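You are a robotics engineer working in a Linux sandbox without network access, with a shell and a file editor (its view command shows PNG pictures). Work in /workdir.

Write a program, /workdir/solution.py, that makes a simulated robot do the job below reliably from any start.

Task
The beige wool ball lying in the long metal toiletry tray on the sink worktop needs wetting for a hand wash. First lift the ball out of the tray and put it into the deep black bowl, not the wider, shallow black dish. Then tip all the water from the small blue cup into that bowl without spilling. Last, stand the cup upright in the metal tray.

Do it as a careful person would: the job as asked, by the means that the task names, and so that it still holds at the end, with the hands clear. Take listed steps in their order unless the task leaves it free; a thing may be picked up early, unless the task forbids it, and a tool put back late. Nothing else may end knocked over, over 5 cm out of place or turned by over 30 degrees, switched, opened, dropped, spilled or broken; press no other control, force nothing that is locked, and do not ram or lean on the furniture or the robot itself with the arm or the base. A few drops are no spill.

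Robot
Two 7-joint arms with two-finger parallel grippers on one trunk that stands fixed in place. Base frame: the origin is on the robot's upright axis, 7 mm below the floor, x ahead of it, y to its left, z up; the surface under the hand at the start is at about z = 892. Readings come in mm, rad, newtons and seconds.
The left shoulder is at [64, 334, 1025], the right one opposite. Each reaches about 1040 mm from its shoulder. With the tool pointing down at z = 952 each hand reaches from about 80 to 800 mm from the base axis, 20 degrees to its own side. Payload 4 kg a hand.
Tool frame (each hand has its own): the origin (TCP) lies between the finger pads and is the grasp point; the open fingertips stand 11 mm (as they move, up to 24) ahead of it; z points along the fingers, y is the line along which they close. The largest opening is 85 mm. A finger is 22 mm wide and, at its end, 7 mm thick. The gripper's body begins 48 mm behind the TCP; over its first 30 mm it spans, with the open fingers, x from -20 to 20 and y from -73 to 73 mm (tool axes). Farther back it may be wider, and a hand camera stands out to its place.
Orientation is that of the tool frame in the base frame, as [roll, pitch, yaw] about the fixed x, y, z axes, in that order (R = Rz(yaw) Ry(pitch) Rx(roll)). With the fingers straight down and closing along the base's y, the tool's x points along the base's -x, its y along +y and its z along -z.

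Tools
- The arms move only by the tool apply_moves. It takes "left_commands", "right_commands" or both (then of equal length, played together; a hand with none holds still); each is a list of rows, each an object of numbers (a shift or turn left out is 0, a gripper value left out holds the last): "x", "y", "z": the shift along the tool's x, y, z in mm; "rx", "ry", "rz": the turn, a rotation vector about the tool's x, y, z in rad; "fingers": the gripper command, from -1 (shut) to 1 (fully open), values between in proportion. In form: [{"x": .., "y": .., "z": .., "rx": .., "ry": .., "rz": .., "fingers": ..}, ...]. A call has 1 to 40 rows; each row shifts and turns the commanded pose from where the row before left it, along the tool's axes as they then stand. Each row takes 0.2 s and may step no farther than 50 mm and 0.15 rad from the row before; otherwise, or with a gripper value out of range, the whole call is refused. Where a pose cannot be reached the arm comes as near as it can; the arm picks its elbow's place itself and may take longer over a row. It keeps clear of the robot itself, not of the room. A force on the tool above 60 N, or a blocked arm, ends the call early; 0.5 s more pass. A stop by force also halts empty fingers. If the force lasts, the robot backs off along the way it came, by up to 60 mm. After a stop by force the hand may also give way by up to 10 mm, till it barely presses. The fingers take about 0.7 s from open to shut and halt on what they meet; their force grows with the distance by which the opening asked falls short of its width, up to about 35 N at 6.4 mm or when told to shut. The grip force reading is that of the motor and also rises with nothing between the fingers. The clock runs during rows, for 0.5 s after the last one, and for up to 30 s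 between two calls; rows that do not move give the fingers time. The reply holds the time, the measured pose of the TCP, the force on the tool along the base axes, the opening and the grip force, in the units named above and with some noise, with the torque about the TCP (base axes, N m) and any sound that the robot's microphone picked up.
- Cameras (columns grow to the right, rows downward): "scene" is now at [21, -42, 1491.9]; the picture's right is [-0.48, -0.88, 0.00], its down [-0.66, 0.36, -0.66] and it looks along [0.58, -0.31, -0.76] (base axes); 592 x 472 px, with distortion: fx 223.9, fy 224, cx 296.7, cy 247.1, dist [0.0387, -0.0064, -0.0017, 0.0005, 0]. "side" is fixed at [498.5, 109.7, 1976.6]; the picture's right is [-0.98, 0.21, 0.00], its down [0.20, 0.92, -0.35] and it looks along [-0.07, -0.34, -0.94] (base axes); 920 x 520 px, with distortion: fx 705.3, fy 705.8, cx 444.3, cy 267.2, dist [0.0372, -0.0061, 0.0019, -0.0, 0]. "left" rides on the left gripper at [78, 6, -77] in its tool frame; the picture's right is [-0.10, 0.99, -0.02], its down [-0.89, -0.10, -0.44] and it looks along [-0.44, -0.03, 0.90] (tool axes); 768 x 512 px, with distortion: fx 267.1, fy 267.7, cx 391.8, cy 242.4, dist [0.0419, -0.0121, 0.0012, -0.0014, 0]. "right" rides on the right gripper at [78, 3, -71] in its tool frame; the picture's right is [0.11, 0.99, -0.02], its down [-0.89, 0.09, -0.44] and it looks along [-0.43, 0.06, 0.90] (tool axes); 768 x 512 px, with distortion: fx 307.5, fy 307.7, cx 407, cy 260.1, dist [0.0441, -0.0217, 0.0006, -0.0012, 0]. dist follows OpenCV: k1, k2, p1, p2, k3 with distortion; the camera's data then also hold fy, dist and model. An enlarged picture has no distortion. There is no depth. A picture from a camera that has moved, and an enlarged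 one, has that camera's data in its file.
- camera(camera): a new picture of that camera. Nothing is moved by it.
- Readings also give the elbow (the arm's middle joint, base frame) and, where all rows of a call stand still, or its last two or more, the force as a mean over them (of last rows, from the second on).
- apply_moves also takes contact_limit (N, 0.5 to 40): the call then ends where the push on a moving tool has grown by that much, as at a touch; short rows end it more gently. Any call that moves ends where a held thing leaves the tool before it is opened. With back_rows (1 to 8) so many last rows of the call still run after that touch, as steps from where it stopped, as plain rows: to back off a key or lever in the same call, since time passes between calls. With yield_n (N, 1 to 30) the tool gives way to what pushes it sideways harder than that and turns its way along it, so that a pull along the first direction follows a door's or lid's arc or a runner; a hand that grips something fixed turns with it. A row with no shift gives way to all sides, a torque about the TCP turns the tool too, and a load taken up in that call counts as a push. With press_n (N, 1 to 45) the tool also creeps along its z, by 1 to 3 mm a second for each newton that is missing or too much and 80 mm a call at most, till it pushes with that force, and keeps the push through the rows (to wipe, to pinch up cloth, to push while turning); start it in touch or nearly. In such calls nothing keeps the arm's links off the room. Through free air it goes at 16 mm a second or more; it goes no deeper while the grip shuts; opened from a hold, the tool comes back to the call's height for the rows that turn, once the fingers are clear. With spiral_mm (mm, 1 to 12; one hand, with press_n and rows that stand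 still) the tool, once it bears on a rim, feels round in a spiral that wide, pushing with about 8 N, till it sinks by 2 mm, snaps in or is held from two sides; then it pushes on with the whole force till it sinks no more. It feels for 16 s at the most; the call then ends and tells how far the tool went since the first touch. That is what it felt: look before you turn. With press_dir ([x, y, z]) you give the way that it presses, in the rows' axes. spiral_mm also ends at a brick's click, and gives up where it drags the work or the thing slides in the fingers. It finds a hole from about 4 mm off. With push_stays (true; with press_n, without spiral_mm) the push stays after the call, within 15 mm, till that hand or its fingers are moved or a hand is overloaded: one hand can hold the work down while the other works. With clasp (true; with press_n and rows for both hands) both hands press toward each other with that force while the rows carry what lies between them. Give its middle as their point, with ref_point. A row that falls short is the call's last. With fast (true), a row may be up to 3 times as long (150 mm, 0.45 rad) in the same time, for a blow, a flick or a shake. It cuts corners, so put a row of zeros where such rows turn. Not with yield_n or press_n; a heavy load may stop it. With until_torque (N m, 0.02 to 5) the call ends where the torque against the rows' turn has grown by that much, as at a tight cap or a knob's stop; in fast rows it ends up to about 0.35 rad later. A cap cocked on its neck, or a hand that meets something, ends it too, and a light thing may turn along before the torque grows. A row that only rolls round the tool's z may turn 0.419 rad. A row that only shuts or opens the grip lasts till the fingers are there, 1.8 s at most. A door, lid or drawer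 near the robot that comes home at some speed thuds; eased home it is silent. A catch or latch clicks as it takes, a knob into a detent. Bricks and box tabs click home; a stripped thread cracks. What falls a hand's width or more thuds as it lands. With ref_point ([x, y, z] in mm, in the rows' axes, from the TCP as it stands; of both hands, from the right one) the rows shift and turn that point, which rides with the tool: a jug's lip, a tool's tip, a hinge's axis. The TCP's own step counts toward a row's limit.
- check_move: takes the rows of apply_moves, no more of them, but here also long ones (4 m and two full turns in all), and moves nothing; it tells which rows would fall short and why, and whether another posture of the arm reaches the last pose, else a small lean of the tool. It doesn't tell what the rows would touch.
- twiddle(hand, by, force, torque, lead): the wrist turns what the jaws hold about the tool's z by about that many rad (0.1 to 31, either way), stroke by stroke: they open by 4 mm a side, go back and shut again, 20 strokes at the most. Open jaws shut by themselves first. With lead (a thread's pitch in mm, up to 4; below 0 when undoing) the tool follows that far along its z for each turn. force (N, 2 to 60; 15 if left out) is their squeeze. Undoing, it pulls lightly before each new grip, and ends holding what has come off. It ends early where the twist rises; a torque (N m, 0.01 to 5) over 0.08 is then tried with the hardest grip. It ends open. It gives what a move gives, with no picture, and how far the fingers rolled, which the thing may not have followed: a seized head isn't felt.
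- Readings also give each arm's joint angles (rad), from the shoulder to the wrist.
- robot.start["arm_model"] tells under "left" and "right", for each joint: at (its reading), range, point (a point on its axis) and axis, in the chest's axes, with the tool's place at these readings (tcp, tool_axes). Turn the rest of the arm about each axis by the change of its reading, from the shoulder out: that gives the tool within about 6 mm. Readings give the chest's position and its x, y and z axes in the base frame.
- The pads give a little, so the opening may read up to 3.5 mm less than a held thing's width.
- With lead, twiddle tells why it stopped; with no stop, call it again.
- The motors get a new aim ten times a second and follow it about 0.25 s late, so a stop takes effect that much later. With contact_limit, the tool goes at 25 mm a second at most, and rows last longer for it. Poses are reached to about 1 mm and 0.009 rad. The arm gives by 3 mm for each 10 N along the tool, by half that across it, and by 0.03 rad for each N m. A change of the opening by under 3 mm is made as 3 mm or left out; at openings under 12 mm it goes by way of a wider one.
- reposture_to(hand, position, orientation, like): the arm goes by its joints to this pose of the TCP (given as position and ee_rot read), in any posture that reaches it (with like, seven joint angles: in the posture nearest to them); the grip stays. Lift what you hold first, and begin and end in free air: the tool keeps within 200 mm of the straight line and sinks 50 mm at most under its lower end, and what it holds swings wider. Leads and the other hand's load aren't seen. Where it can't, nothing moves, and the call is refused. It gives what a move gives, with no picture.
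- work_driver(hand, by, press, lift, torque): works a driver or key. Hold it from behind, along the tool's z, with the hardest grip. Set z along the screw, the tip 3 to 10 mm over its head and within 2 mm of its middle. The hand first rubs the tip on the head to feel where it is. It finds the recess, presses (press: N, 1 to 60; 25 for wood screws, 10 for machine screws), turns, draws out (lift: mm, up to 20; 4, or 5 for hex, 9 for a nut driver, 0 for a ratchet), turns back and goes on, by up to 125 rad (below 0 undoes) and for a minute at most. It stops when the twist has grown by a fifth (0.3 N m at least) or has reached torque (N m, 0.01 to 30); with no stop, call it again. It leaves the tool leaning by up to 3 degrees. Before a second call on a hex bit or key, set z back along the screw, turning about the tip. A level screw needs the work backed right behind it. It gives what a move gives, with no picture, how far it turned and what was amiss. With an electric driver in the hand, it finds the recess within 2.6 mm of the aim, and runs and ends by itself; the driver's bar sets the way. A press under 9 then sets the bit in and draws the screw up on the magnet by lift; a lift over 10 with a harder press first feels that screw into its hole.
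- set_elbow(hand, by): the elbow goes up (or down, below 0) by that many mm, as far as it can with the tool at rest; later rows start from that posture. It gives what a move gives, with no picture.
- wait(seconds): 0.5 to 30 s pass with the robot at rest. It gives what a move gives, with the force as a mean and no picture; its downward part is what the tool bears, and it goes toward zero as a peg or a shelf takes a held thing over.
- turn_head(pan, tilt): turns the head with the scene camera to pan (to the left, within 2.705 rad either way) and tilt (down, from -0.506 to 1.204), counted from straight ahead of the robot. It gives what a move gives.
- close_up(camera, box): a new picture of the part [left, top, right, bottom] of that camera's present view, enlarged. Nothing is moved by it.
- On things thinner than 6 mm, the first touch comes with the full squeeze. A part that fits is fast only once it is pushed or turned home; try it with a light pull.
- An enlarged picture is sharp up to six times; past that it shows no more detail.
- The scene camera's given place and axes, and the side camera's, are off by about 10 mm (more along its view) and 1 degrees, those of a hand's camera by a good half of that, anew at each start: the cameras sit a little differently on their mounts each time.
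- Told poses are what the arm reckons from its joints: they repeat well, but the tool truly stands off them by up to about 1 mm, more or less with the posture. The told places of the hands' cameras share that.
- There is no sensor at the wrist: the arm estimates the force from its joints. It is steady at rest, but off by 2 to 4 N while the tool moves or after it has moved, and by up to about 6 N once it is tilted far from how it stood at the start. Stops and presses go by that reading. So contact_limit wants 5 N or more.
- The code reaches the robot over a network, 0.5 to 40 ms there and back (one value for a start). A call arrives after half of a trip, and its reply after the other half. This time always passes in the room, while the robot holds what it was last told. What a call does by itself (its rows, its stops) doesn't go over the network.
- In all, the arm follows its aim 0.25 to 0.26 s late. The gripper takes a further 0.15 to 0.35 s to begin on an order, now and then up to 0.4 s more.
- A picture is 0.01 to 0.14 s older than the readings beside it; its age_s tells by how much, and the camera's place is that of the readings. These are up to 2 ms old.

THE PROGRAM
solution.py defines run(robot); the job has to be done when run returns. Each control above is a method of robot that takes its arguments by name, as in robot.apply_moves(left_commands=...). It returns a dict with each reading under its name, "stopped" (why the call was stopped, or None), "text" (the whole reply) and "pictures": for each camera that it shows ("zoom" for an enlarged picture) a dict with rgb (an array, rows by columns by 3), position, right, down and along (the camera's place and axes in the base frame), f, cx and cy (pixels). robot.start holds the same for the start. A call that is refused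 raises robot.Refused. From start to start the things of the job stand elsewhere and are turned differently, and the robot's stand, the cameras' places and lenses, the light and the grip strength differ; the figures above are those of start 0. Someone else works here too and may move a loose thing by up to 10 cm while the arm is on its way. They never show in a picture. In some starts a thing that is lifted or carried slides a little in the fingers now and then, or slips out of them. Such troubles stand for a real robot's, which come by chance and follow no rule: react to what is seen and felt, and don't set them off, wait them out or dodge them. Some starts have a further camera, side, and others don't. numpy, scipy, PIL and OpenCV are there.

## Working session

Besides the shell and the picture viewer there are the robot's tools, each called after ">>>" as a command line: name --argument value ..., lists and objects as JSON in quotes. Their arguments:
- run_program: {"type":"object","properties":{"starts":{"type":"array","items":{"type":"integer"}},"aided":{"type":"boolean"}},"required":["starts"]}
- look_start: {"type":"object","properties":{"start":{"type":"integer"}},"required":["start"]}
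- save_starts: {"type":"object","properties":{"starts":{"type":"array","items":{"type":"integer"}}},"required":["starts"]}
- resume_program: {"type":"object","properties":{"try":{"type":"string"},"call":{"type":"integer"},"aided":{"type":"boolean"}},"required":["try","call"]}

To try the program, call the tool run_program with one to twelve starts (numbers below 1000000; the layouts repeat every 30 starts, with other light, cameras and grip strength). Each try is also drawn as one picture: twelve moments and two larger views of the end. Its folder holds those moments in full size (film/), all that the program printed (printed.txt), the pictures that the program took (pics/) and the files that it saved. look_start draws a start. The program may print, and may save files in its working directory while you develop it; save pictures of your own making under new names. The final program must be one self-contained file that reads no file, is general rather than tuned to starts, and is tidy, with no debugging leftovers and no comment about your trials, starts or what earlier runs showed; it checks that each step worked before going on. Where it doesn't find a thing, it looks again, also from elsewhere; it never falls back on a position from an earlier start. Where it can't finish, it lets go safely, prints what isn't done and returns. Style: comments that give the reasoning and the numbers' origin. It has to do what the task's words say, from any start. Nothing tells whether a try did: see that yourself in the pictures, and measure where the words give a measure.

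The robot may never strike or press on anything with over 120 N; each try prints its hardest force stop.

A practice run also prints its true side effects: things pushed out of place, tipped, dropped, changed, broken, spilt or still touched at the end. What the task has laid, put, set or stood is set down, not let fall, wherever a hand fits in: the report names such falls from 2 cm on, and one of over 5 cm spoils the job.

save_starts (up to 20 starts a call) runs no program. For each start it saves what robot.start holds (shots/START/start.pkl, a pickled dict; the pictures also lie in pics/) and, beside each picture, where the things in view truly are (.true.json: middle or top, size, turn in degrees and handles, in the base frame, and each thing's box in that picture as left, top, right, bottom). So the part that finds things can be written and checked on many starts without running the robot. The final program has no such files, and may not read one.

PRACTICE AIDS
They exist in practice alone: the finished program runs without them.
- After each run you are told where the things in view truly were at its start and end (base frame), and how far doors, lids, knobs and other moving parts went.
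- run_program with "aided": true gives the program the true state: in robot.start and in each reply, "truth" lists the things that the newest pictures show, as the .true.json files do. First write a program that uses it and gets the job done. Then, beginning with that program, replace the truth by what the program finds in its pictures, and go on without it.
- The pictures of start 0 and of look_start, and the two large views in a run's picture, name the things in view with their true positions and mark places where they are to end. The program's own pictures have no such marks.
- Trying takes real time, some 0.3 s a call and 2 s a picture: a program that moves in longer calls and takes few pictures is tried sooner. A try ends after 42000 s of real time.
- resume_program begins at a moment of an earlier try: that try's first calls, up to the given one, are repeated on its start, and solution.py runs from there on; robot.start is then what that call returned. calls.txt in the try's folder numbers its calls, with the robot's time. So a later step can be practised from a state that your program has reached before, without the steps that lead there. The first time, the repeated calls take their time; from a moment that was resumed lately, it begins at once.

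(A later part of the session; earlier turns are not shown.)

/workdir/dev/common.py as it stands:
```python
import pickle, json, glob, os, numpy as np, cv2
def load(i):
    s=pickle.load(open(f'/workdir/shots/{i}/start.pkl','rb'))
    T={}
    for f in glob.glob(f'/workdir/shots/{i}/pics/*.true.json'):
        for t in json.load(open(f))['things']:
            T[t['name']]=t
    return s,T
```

View /workdir/dev/m_side0.png

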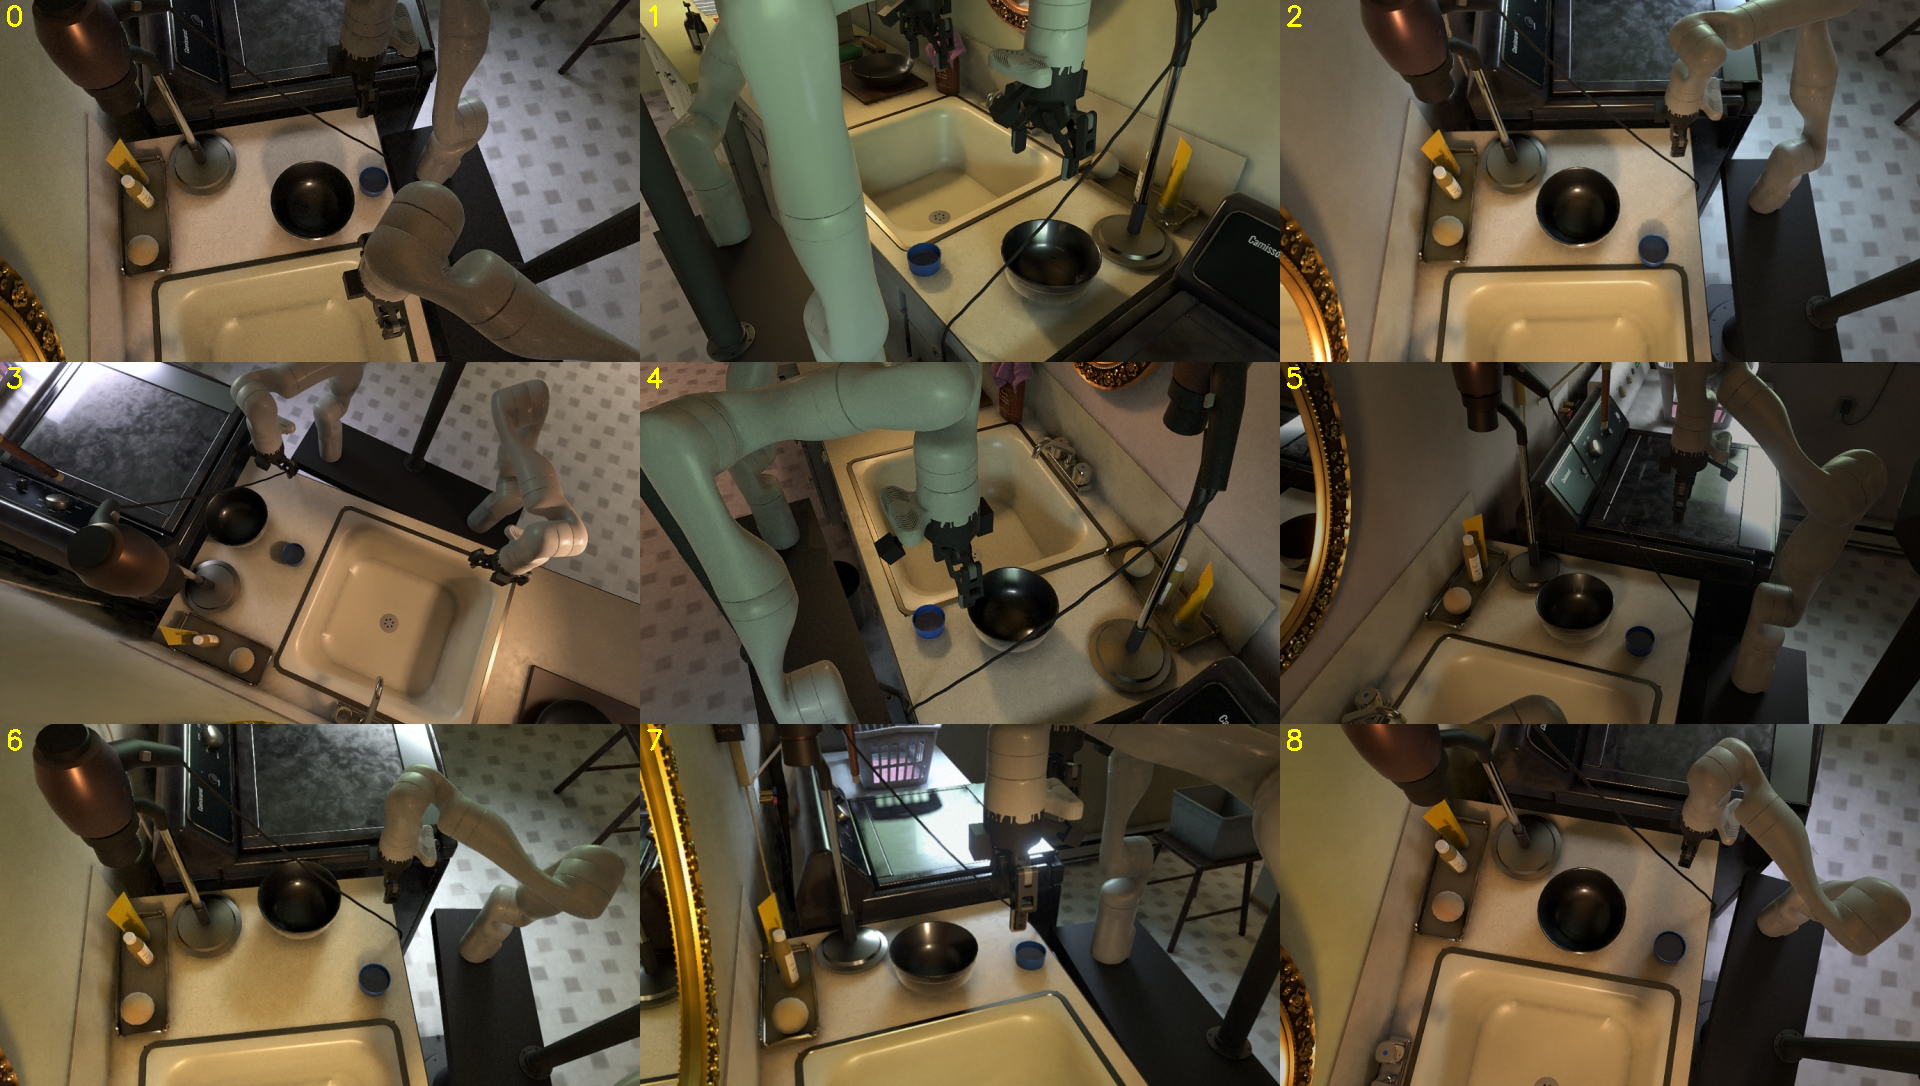

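View /workdir/dev/m_scene0.png

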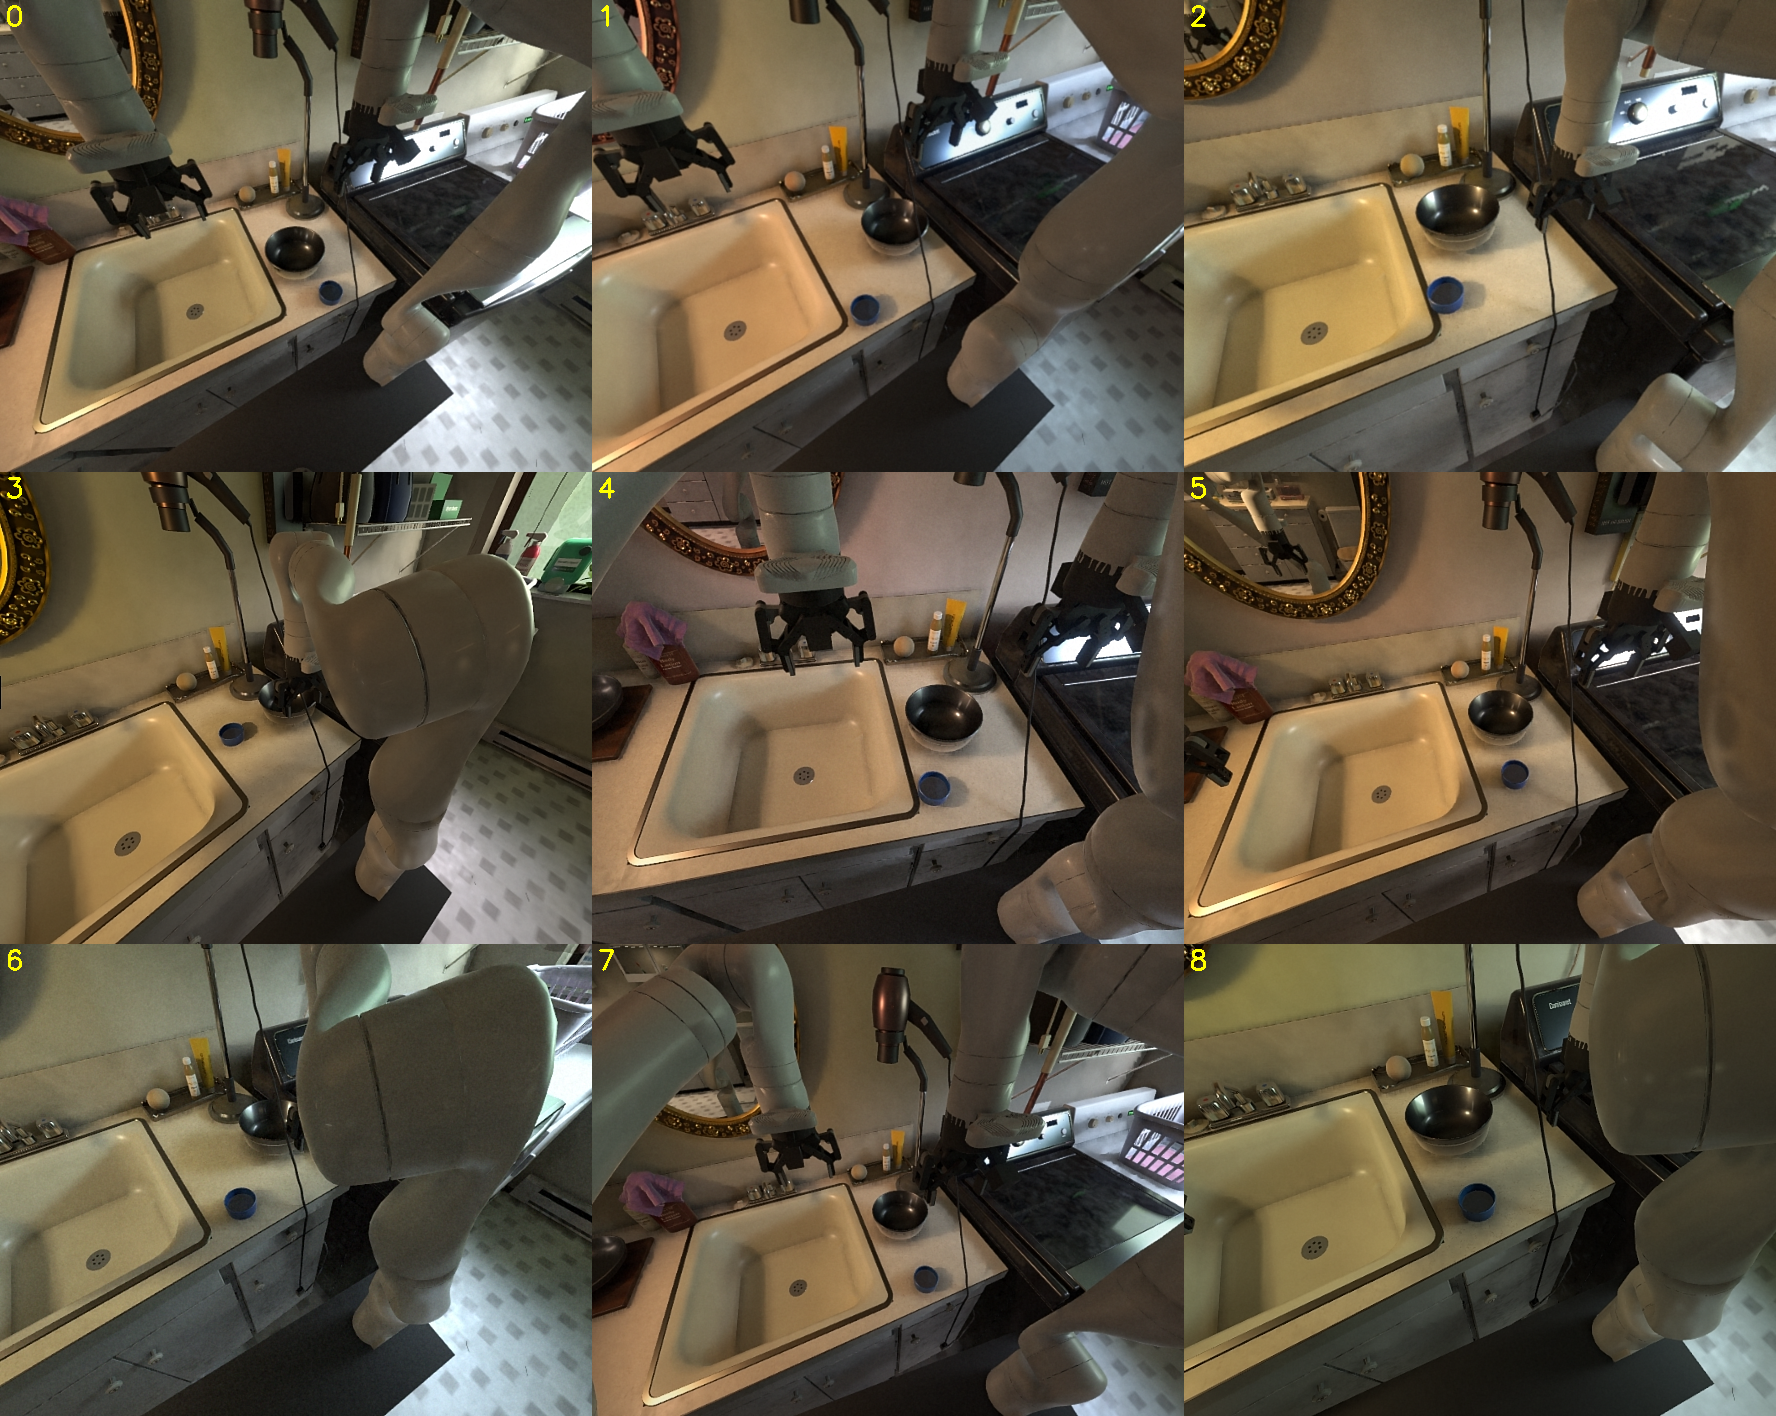

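View /workdir/dev/m_right0.png

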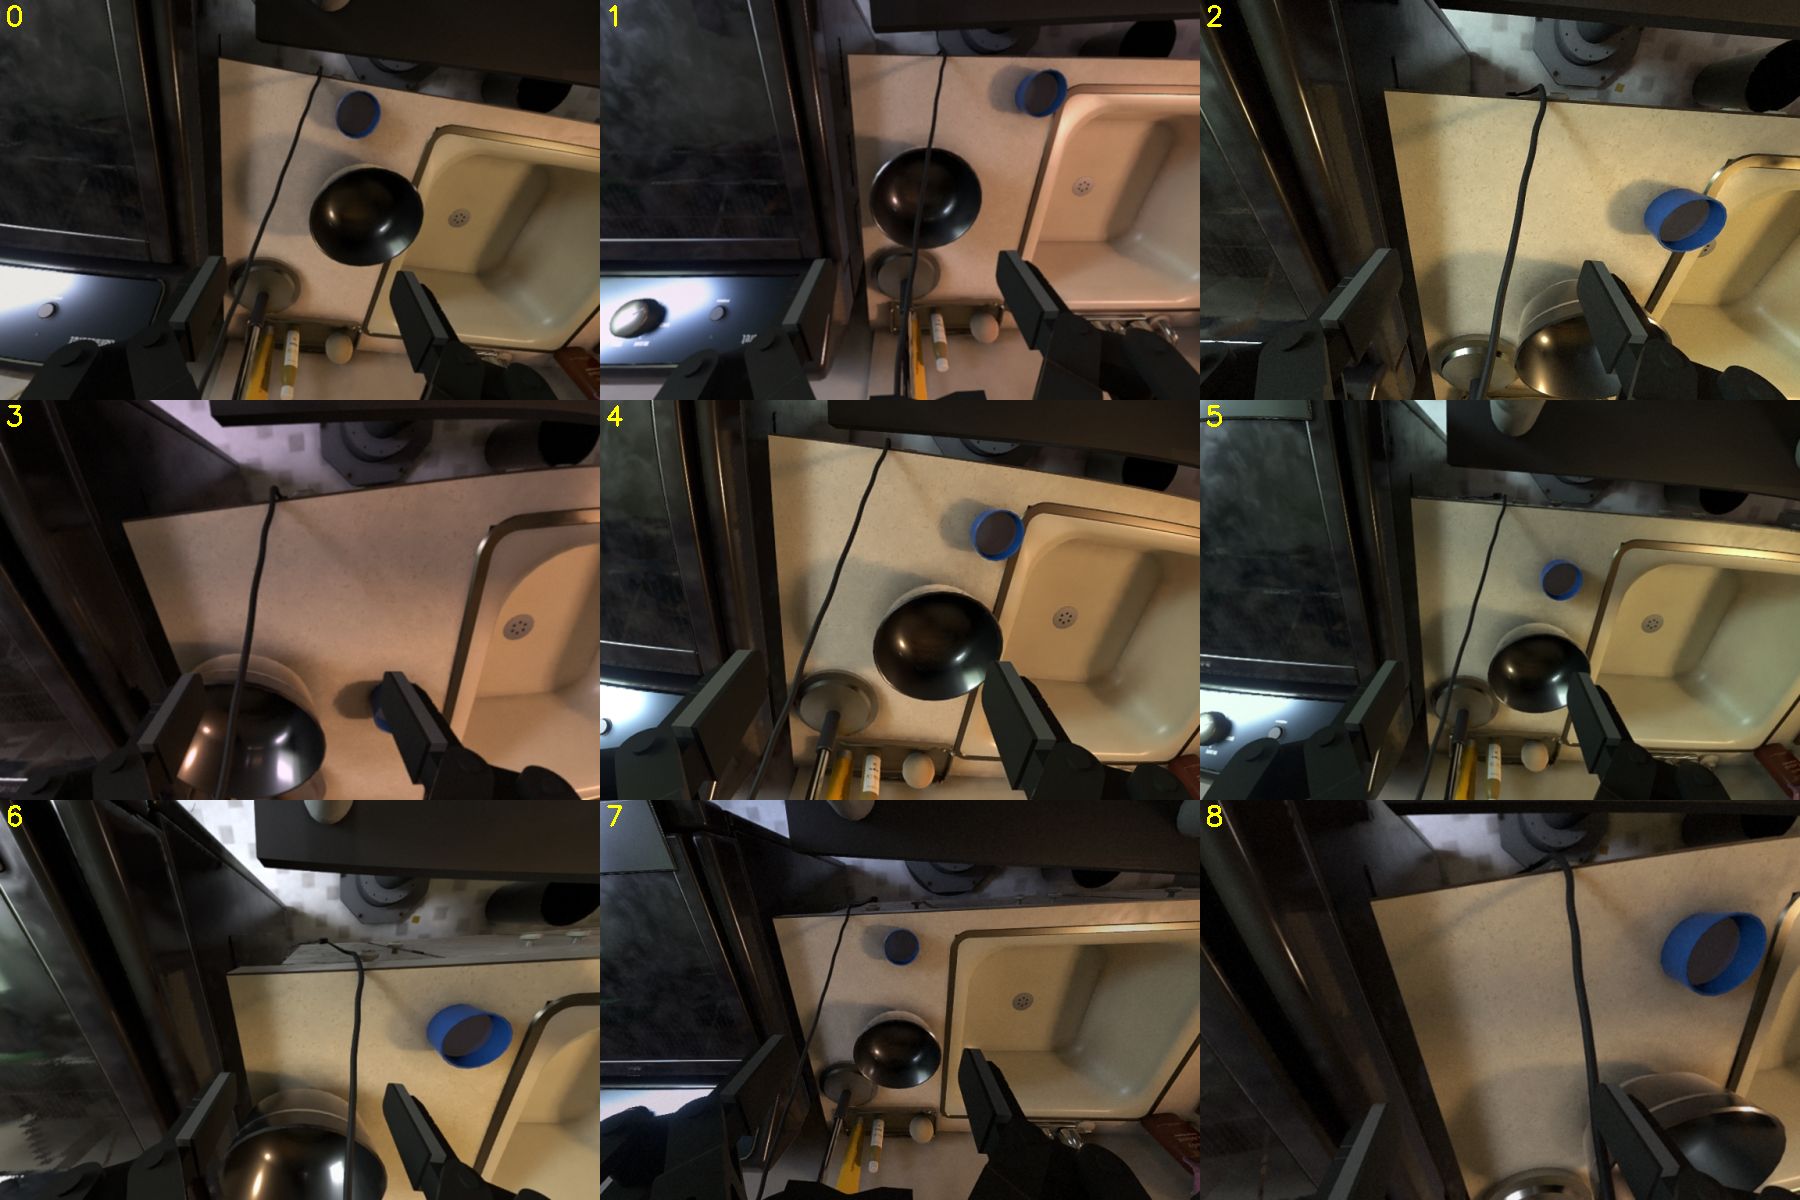

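View /workdir/dev/m_side1.png

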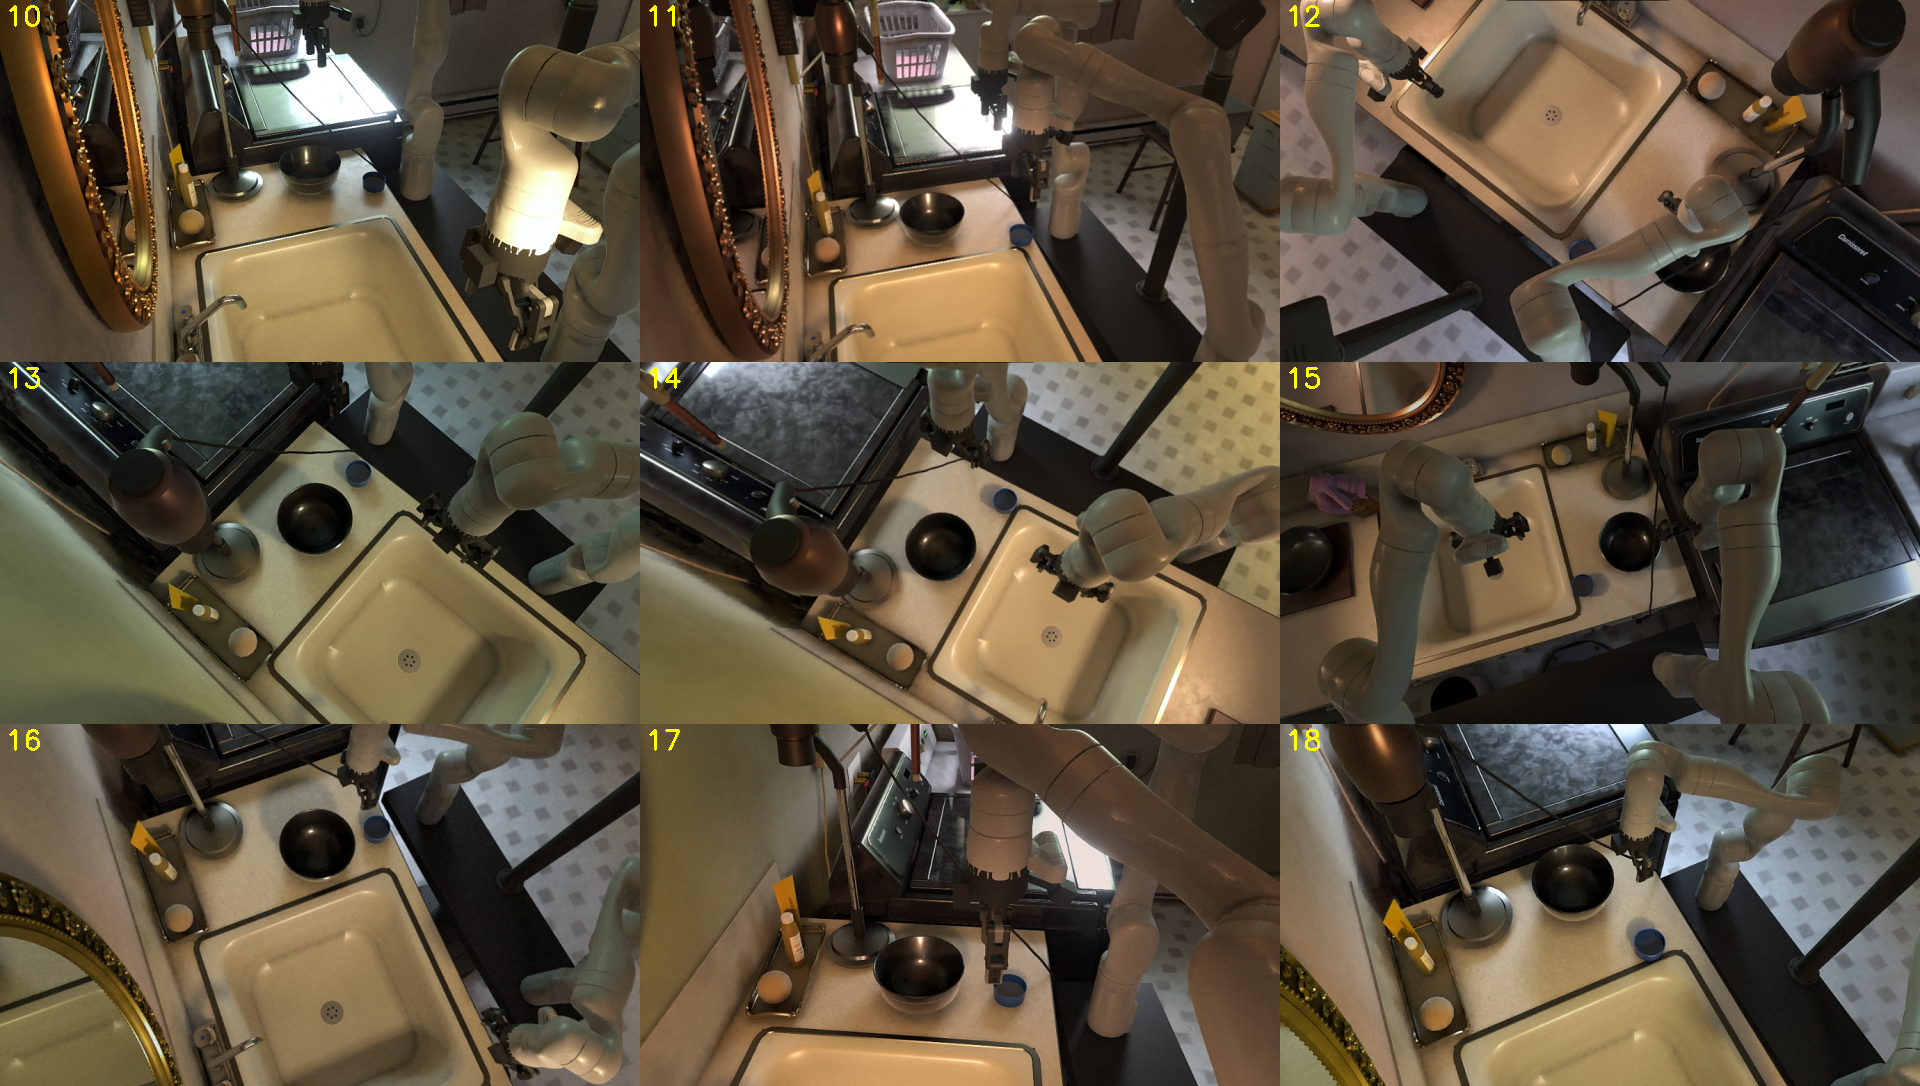

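```bash
cd /workdir; cat > solution.py <<'E'
import numpy as np, pickle, time
from scipy.spatial.transform import Rotation as Rot
def run(robot):
    s=robot.start
    print([k for k in s])
    print(s.get('truth'))
    T={t['name']:t for t in s['truth']} if isinstance(s['truth'],list) else None
    t=time.time()
    r=robot.close_up(camera='side',box=[130,190,330,420]); print(time.time()-t, r['text'], {k:{a:(b if a!='rgb' else b.shape) for a,b in v.items()} for k,v in r['pictures'].items()})
    r=robot.close_up(camera='side',box=[380,210,580,360])
    r=robot.close_up(camera='scene',box=[220,130,330,230])
    r=robot.close_up(camera='right',box=[400,90,520,200])
    t=time.time()
    r=robot.apply_moves(left_commands=[{'y':40}]*8); print(time.time()-t, r['text'], list(r['pictures']), list(r))
    r=robot.check_move(right_commands=[{'y':40},{'x':-900}]); print(r)
    r=robot.camera(camera='scene'); print(r['text'], list(r))
E
```

```text
(no output)
```

>>> run_program --starts '[0]' --aided true

```text
start 0: the program ran to its end; ended at 4 s after 7 calls; force stops 0; side effects: none; picture: runs/002_start0/film.png
truly, at the start (base frame, mm): wool dryer ball middle [801.0, -220.0, 928.0], turned -75.0 degrees; black bowl middle [416.0, -239.0, 933.0], turned 94.0 degrees; detergent cup middle [262.0, -272.0, 907.0], turned 138.0 degrees; silver tray middle [796.0, -310.0, 900.0], turned 178.0 degrees; hair dryer cord middle [325.0, -371.0, 916.0]; hair dryer switch middle [624.0, -381.0, 1464.0], slid to 0.0 (shut 0.0, open 23.0); hair dryer stand middle [649.0, -382.0, 1166.0], turned 177.0 degrees; hair dryer middle [662.0, -373.0, 1460.0], turned 160.0 degrees
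truly, at the end (base frame, mm): wool dryer ball middle [801.0, -220.0, 928.0], turned -75.0 degrees; black bowl middle [416.0, -239.0, 933.0], turned 94.0 degrees; detergent cup middle [262.0, -272.0, 907.0], turned 138.0 degrees; silver tray middle [796.0, -310.0, 900.0], turned 178.0 degrees; hair dryer cord middle [325.0, -371.0, 916.0]; hair dryer switch middle [624.0, -381.0, 1464.0], slid to 0.0 (shut 0.0, open 23.0); hair dryer stand middle [649.0, -382.0, 1166.0], turned 177.0 degrees; hair dryer middle [662.0, -373.0, 1460.0], turned 160.0 degrees
truly, parts that move: hair dryer switch slides from 0 (shut) to 23 (open) mm: 0 at the start, 0 to 0 on the way, 0 at the end
th: 85.1
right_finger_force: 0.1
right_joint angles: [1.682, -0.461, 0.93, 1.41, 0.4, 1.988, 2.506]
right_elbow: [88.3, -509.9, 1403.9]
left joints allow a turn about the tool's z of: [0.0, -6.109]
chest position: [0.0, -0.0, 1024.9]
chest axes: [[1.0, 0.0, 0.0], [0.0, 1.0, 0.0], [0.0, 0.0, 1.0]]
head pan, tilt: [-0.499, 0.855] [] ['stopped', 'text', 'time', 'left_position', 'left_ee_rot', 'left_contact_force', 'left_wrist_torque', 'left_width', 'left_finger_force', 'left_joint angles', 'left_elbow', 'right_position', 'right_ee_rot', 'right_contact_force', 'right_wrist_torque', 'right_width', 'right_finger_force', 'right_joint angles', 'right_elbow', "left joints allow a turn about the tool's z of", 'chest position', 'chest axes', 'head pan, tilt', 'truth', 'pictures']
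{'stopped': None, 'text': 'right hand would fall short: row 2 (row 2: joint 1, 6, 7 at its end (1 is at the shoulder); short by 661.0 mm and 0.0 rad; no clear posture reaches the last pose from here)', 'right hand would fall short': 'row 2 (row 2: joint 1, 6, 7 at its end (1 is at the shoulder); short by 661.0 mm and 0.0 rad; no clear posture reaches the last pose from here)', 'truth': [{'name': 'wool dryer ball', 'centre': [801.0, -220.0, 928.0], 'size': [67.0, 67.0, 66.0], 'yaw': -75.0, 'tilt': 0, 'foot_top_z': [895.0, 961.0]}, {'name': 'black bowl', 'centre': [416.0, -239.0, 933.0], 'size': [185.0, 175.0, 83.0], 'yaw': 94.0, 'tilt': 0, 'foot_top_z': [892.0, 974.0]}, {'name': 'detergent cup', 'centre': [262.0, -272.0, 907.0], 'size': [69.0, 66.0, 30.0], 'yaw': 138.0, 'tilt': 0, 'foot_top_z': [892.0, 922.0]}, {'name': 'silver tray', 'centre': [796.0, -310.0, 900.0], 'size': [108.0, 279.0, 17.0], 'yaw': 178.0, 'tilt': 0, 'foot_top_z': [892.0, 909.0]}, {'name': 'hair dryer cord', 'centre': [325.0, -371.0, 916.0], 'corners': [[599.0, -455.0, 1382.0], [599.0, -455.0, 1382.0], [203.0, -333.0, 846.0], [203.0, -343.0, 395.0]], 'top_z': 1382.0}, {'name': 'hair dryer switch', 'centre': [624.0, -381.0, 1464.0], 'handles': [[622.0, -380.0, 1464.0]], 'moves': 'slides', 'axis': [-0.39, -0.59, -0.71], 'now': 0.0, 'shut_open': [0.0, 23.0]}, {'name': 'hair dryer stand', 'centre': [649.0, -382.0, 1166.0], 'size': [161.0, 215.0, 550.0], 'yaw': 177.0, 'tilt': 0, 'foot_top_z': [892.0, 1441.0]}, {'name': 'hair dryer', 'centre': [662.0, -373.0, 1460.0], 'size': [92.0, 214.0, 189.0], 'yaw': 160.0, 'tilt': 5, 'foot_top_z': [1356.0, 1563.0]}], 'pictures': {}}
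taken ['stopped', 'text', 'taken', 'truth', 'pictures']
```

```bash
cd /workdir; ls -R runs/002_start0 | head -50; cut -c1-900 runs/002_start0/printed.txt | head -16; cat runs/002_start0/calls.txt | cut -c1-200; cd runs/002_start0/pics; python3 -c "
import cv2,glob,numpy as np
fs=sorted(glob.glob('*zoom*.png'));print(fs)
ims=[cv2.imread(f) for f in fs]; print([i.shape for i in ims])
ims=[cv2.resize(i,(int(i.shape[1]*520/i.shape[0]),520)) for i in ims]
cv2.imwrite('/workdir/dev/z.png',np.hstack(ims))"
```

```text
runs/002_start0:
calls.txt
film
film.png
pics
printed.txt
solution.py

runs/002_start0/film:
00_0s.png
01_0s.png
02_0s.png
03_4s.png
04_4s.png
05_4s.png
06_4s.png
07_4s.png
08_4s.png
09_4s.png
10_4s.png
11_4s.png

runs/002_start0/pics:
000_left.json
000_left.png
000_right.json
000_right.png
000_scene.json
000_scene.png
000_side.json
000_side.png
001_zoom.json
001_zoom.png
002_zoom.json
002_zoom.png
003_zoom.json
003_zoom.png
004_zoom.json
004_zoom.png
007_scene.json
007_scene.png
['stopped', 'text', 'time', 'left_position', 'left_ee_rot', 'left_contact_force', 'left_wrist_torque', 'left_width', 'left_finger_force', 'left_joint angles', 'left_elbow', 'right_position', 'right_ee_rot', 'right_contact_force', 'right_wrist_torque', 'right_width', 'right_finger_force', 'right_joint angles', 'right_elbow', 'chest position', 'chest axes', 'head pan, tilt', 'truth', 'pictures', 'arm_model']
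[{'name': 'wool dryer ball', 'centre': [801.0, -220.0, 928.0], 'size': [67.0, 67.0, 66.0], 'yaw': -75.0, 'tilt': 0, 'foot_top_z': [895.0, 961.0]}, {'name': 'black bowl', 'centre': [416.0, -239.0, 933.0], 'size': [185.0, 175.0, 83.0], 'yaw': 94.0, 'tilt': 0, 'foot_top_z': [892.0, 974.0]}, {'name': 'detergent cup', 'centre': [262.0, -272.0, 907.0], 'size': [69.0, 66.0, 30.0], 'yaw': 138.0, 'tilt': 0, 'foot_top_z': [892.0, 922.0]}, {'name': 'silver tray', 'centre': [796.0, -310.0, 900.0], 'size': [108.0, 279.0, 17.0], 'yaw': 178.0, 'tilt': 0, 'foot_top_z': [892.0, 909.0]}, {'name': 'hair dryer cord', 'centre': [325.0, -371.0, 916.0], 'corners': [[599.0, -455.0, 1382.0], [599.0, -455.0, 1382.0], [203.0, -333.0, 846.0], [203.0, -343.0, 395.0]], 'top_z': 1382.0}, {'name': 'hair dryer switch', 'centre': [624.0, -381.0, 1464.0], 'handles': [[622.0, -380.0, 1464.0]], 'moves': 'slides', 'axis': [-
0.889660120010376 2.26 times; it has an f, cx and cy of its own {'zoom': {'position': array([ 498.5,  109.7, 1976.6]), 'right': array([-0.9778,  0.2094,  0.    ]), 'down': array([ 0.1961,  0.9156, -0.351 ]), 'along': array([-0.0735, -0.3432, -0.9364]), 'f': 1592.8, 'cx': 940.8, 'cy': 174.1, 'age_s': 0.04, 'rgb': (518, 920, 3)}}
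3.6471896171569824 time: 3.9
left_position: [376.2, 334.2, 1224.3]
left_ee_rot: [3.141, 0.0, 3.141]
left_contact_force: [-0.3, -2.6, -1.1]
left_wrist_torque: [0.4, -0.22, -0.14]
left_width: 85.1
left_finger_force: 0.0
left_joint angles: [-0.934, 0.106, -1.047, 1.229, 0.094, 1.859, 3.058]
left_elbow: [76.0, 366.0, 1444.1]
right_position: [314.9, -335.3, 1224.2]
right_ee_rot: [3.141, 0.0, -3.142]
right_contact_force: [0.7, 0.6, -0.7]
right_wrist_torque: [0.03, 0.13, 0.02]
1 0.1 s close_up
2 0.1 s close_up
3 0.1 s close_up
4 0.2 s close_up
5 3.9 s apply_moves
6 3.9 s check_move
7 3.9 s camera
['001_zoom.png', '002_zoom.png', '003_zoom.png', '004_zoom.png']
[(518, 920, 3), (518, 920, 3), (476, 592, 3), (512, 768, 3)]
```

View /workdir/dev/z.png

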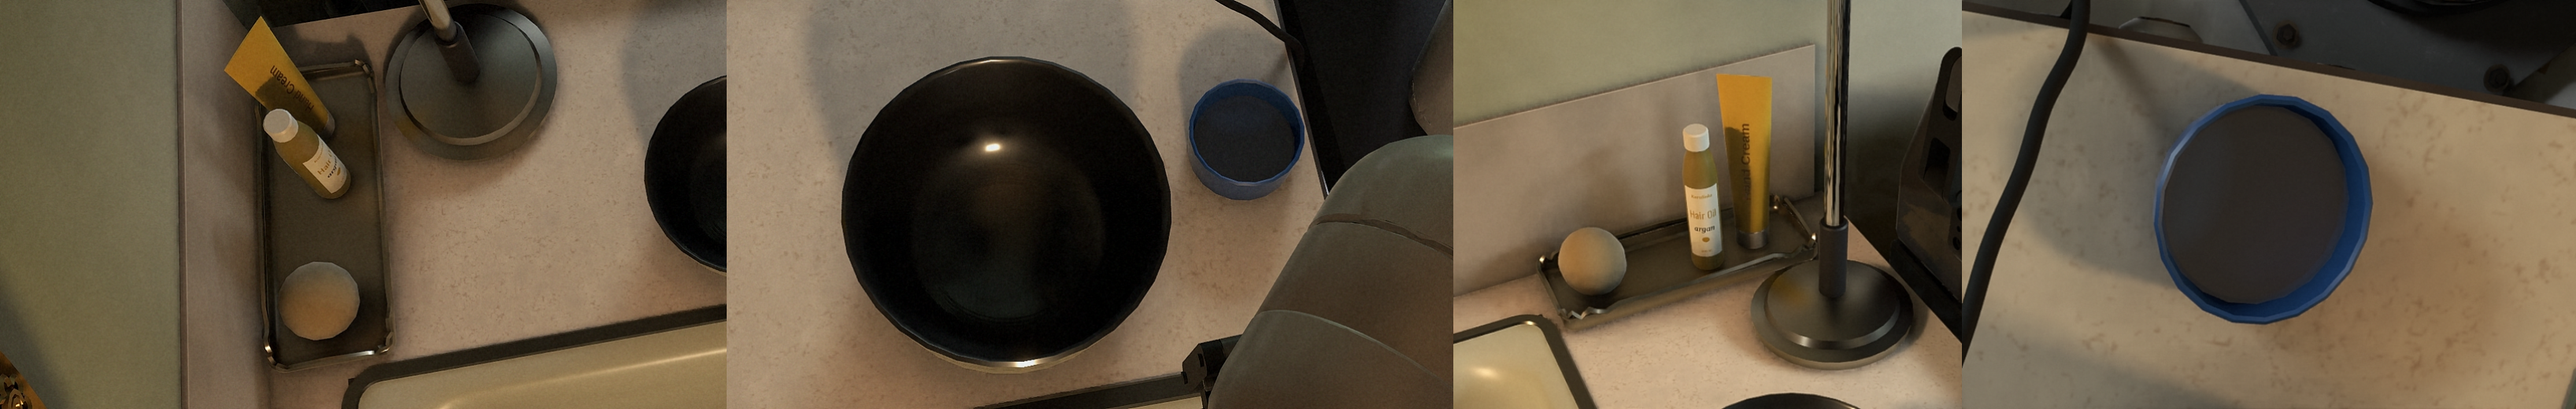

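```bash
cd /workdir/dev; python3 -c "
from common import *
from scipy.spatial.transform import Rotation as Rot
np.set_printoptions(precision=2,suppress=True,linewidth=200)
for i in range(20):
    s,T=load(i)
    R=Rot.from_euler('xyz',s['right_ee_rot']).as_matrix(); p=np.array(s['right_position']); c=s['pictures']['right']
    sc=s['pictures']['scene']
    print(i, np.array(s['right_joint angles']), np.round(s['right_elbow']), np.array(s['left_joint angles']), 'cam',np.round(R.T@(c['position']-p)),R.T@c['along'],c['f'],c['rgb'].shape[:2],'scene',np.round(sc['position']),sc['f'], c['model'],sc['model'])
for i in (0,2):
  s,T=load(i)
  for h in ('left','right'):
    m=s['arm_model'][h]
    P=np.array(m['point']);A=np.array(m['axis']);tcp=np.array(m['tcp']);Rt=np.array(m['tool_axes']).T
    for j in range(7):
        R=Rot.from_rotvec(-m['at'][j]*A[j]/np.linalg.norm(A[j])).as_matrix()
        P[j+1:]=(P[j+1:]-P[j])@R.T+P[j];A[j+1:]=A[j+1:]@R.T;tcp=R@(tcp-P[j])+P[j];Rt=R@Rt
    if i==0: print(h);print(np.hstack([P,A]));print(tcp,Rt)
    else: print(tcp)
"
```

```text
0 [ 1.68 -0.46  0.93  1.41  0.4   1.99  2.51] [  88. -510. 1404.] [ 0.77  0.38 -0.03  0.81  0.01  1.96  2.35] cam [ 78.   3. -72.] [-0.43  0.06  0.9 ] 307.5 (512, 768) scene [  21.  -42. 1492.] 223.9 radial radial
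1 [ 0.01 -0.    0.27  1.36  0.    1.78 -2.88] [  61. -336. 1446.] [ 0.7   0.6   0.02  0.51 -0.02  2.04  2.46] cam [ 80.  -3. -77.] [-0.41  0.01  0.91] 294.7 (512, 768) scene [  18.  -50. 1494.] 277.3 radial radial
2 [-1.23  0.44 -1.77  1.57  0.43  1.66  2.62] [ 105. -497. 1409.] [-1.2   0.48 -1.81  1.57  0.47  1.68  2.56] cam [ 78.  -0. -73.] [-0.45  0.03  0.89] 278.7 (512, 768) scene [  29.  -36. 1499.] 313.1 radial radial
3 [-1.87 -0.29 -1.42  1.57 -0.29  1.61 -2.69] [  88. -205. 1426.] [-1.91 -0.37 -1.35  1.57 -0.36  1.66 -2.6 ] cam [ 77.   5. -74.] [-0.42 -0.03  0.91] 298.8 (512, 768) scene [  21.  -57. 1505.] 235.5 radial radial
4 [-1.58 -0.34 -0.91  1.43 -0.28  1.92 -2.54] [  53. -185. 1420.] [ 0.96  0.45  0.28  0.74 -0.13  1.97  2.38] cam [ 74.   1. -74.] [-0.43  0.05  0.9 ] 359.7 (512, 768) scene [  30.  -20. 1493.] 295.9 radial radial
5 [-1.55 -0.3  -0.92  1.35 -0.26  1.97 -2.59] [  50. -201. 1425.] [-1.1   0.62 -1.93  1.57  0.59  1.78  2.38] cam [ 83.   0. -78.] [-0.42  0.02  0.91] 302.1 (512, 768) scene [  32.  -28. 1499.] 253.2 radial radial
6 [-1.91 -0.38 -1.34  1.57 -0.37  1.66 -2.59] [ 104. -176. 1414.] [-1.9  -0.36 -1.35  1.57 -0.35  1.65 -2.61] cam [ 83.  -4. -77.] [-0.36  0.01  0.93] 241.6 (512, 768) scene [  21.  -41. 1491.] 261.7 radial radial
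7 [ 1.56 -0.22  0.86  1.42  0.17  1.86  2.48] [  67. -417. 1437.] [ 0.63  0.53 -0.07  0.69  0.04  1.93  2.46] cam [ 80.   6. -79.] [-0.44 -0.02  0.9 ] 286.3 (512, 768) scene [  35.  -28. 1504.] 233.7 radial radial
8 [-1.91 -0.38 -1.34  1.57 -0.36  1.66 -2.58] [ 104. -175. 1413.] [-1.9  -0.36 -1.35  1.57 -0.35  1.65 -2.61] cam [ 82.  -3. -75.] [-0.41  0.06  0.91] 310.3 (512, 768) scene [  24.  -34. 1491.] 292.2 radial radial
9 [ 0.41  0.33  0.64  1.25 -0.19  1.63 -2.95] [ 190. -281. 1422.] [-1.92 -0.39 -1.33  1.57 -0.38  1.66 -2.57] cam [ 78.   2. -74.] [-0.43 -0.02  0.9 ] 293.8 (512, 768) scene [  39.  -16. 1506.] 273.1 radial radial
10 [-0.02 -0.    0.26  1.34  0.    1.81 -2.87] [  60. -336. 1446.] [ 0.37  0.09  0.73  1.34 -0.07  1.73 -2.8 ] cam [ 83.  -1. -74.] [-0.39 -0.02  0.92] 304.0 (512, 768) scene [  15.  -37. 1482.] 257.9 radial radial
11 [ 1.42 -0.24  1.03  1.42  0.21  1.84  2.79] [  54. -425. 1435.] [ 0.95  0.41  0.28  0.81 -0.12  1.93  2.4 ] cam [ 78.  -5. -76.] [-0.35  0.02  0.93] 311.2 (512, 768) scene [  24.  -32. 1489.] 330.2 radial radial
12 [ 0.67  0.42  1.12  1.26 -0.38  1.68 -2.77] [ 205. -227. 1406.] [-1.91 -0.38 -1.34  1.57 -0.37  1.66 -2.58] cam [ 83.  -2. -74.] [-0.42  0.04  0.9 ] 266.2 (512, 768) scene [  13.  -49. 1488.] 313.1 radial radial
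13 [ 1.72 -0.41  1.02  1.4   0.37  1.94  2.54] [  92. -490. 1413.] [ 0.79  0.28  0.11  0.97 -0.03  1.9   2.45] cam [ 80.  -6. -77.] [-0.45  0.06  0.89] 300.0 (512, 768) scene [  23.  -49. 1499.] 277.6 radial radial
14 [ 1.66 -0.32  1.1   1.4   0.29  1.87  2.65] [  81. -456. 1426.] [ 0.68  0.59 -0.01  0.5   0.    2.05  2.46] cam [ 79.   6. -79.] [-0.4   0.01  0.91] 295.6 (512, 768) scene [  21.  -23. 1482.] 252.4 radial radial
15 [-0.28 -0.01 -0.01  1.41  0.    1.74 -2.87] [  55. -334. 1446.] [ 0.69  0.64 -0.12  0.49  0.07  2.01  2.39] cam [ 78.  -5. -74.] [-0.42 -0.06  0.9 ] 272.1 (512, 768) scene [  20.  -47. 1494.] 325.6 radial radial
16 [-1.91 -0.37 -1.34  1.57 -0.36  1.65 -2.59] [ 103. -177. 1415.] [-1.91 -0.38 -1.33  1.57 -0.37  1.66 -2.58] cam [ 76.   6. -74.] [-0.5  -0.02  0.87] 285.4 (512, 768) scene [  25.  -52. 1506.] 227.5 radial radial
17 [-0.07 -0.03  0.26  1.31  0.01  1.85 -2.82] [  50. -335. 1445.] [ 0.89  0.47  0.12  0.66 -0.06  2.01  2.33] cam [ 76.   6. -79.] [-0.46  0.07  0.88] 261.1 (512, 768) scene [  36.  -10. 1499.] 228.5 radial radial
18 [-1.91 -0.37 -1.34  1.57 -0.36  1.66 -2.59] [ 102. -177. 1415.] [-1.91 -0.37 -1.34  1.57 -0.36  1.66 -2.59] cam [ 85.   2. -77.] [-0.49  0.03  0.87] 335.7 (512, 768) scene [  34.  -39. 1509.] 265.7 radial radial
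19 [-0.01 -0.01  0.29  1.29  0.    1.86 -2.84] [  56. -336. 1446.] [ 0.74  0.36 -0.02  0.74  0.01  2.04  2.39] cam [ 80.   1. -75.] [-0.5   0.04  0.86] 290.4 (512, 768) scene [  20.  -57. 1504.] 278.3 radial radial
left
[[  60.    330.   -128.4     0.      0.     -1.  ]
 [  59.95  335.38    0.      0.      1.      0.  ]
 [  60.01  341.75  210.39    0.      0.      1.  ]
 [  60.02  335.4   420.81    0.      1.      0.  ]
 [  60.05  329.05  629.24    0.     -0.      1.  ]
 [  60.08  328.78  735.18    0.      1.     -0.  ]
 [  60.09  328.62  902.68    0.      0.      1.  ]]
[  60.09  328.64 1044.68] [[-1. -0.  0.]
 [ 0. -1.  0.]
 [ 0.  0.  1.]]
right
[[  60.   -330.   -128.4     0.      0.      1.  ]
 [  60.01 -335.33    0.     -0.      1.      0.  ]
 [  59.98 -341.76  210.37    0.      0.     -1.  ]
 [  59.94 -335.39  420.77   -0.      1.      0.  ]
 [  59.98 -329.03  629.26    0.     -0.     -1.  ]
 [  59.97 -328.86  735.14   -0.      1.      0.  ]
 [  59.94 -328.69  902.54    0.     -0.     -1.  ]]
[  59.87 -328.73 1044.64] [[-1.  0. -0.]
 [-0. -1.  0.]
 [-0.  0.  1.]]
[  60.11  328.72 1044.65]
[  59.79 -328.64 1044.64]
```

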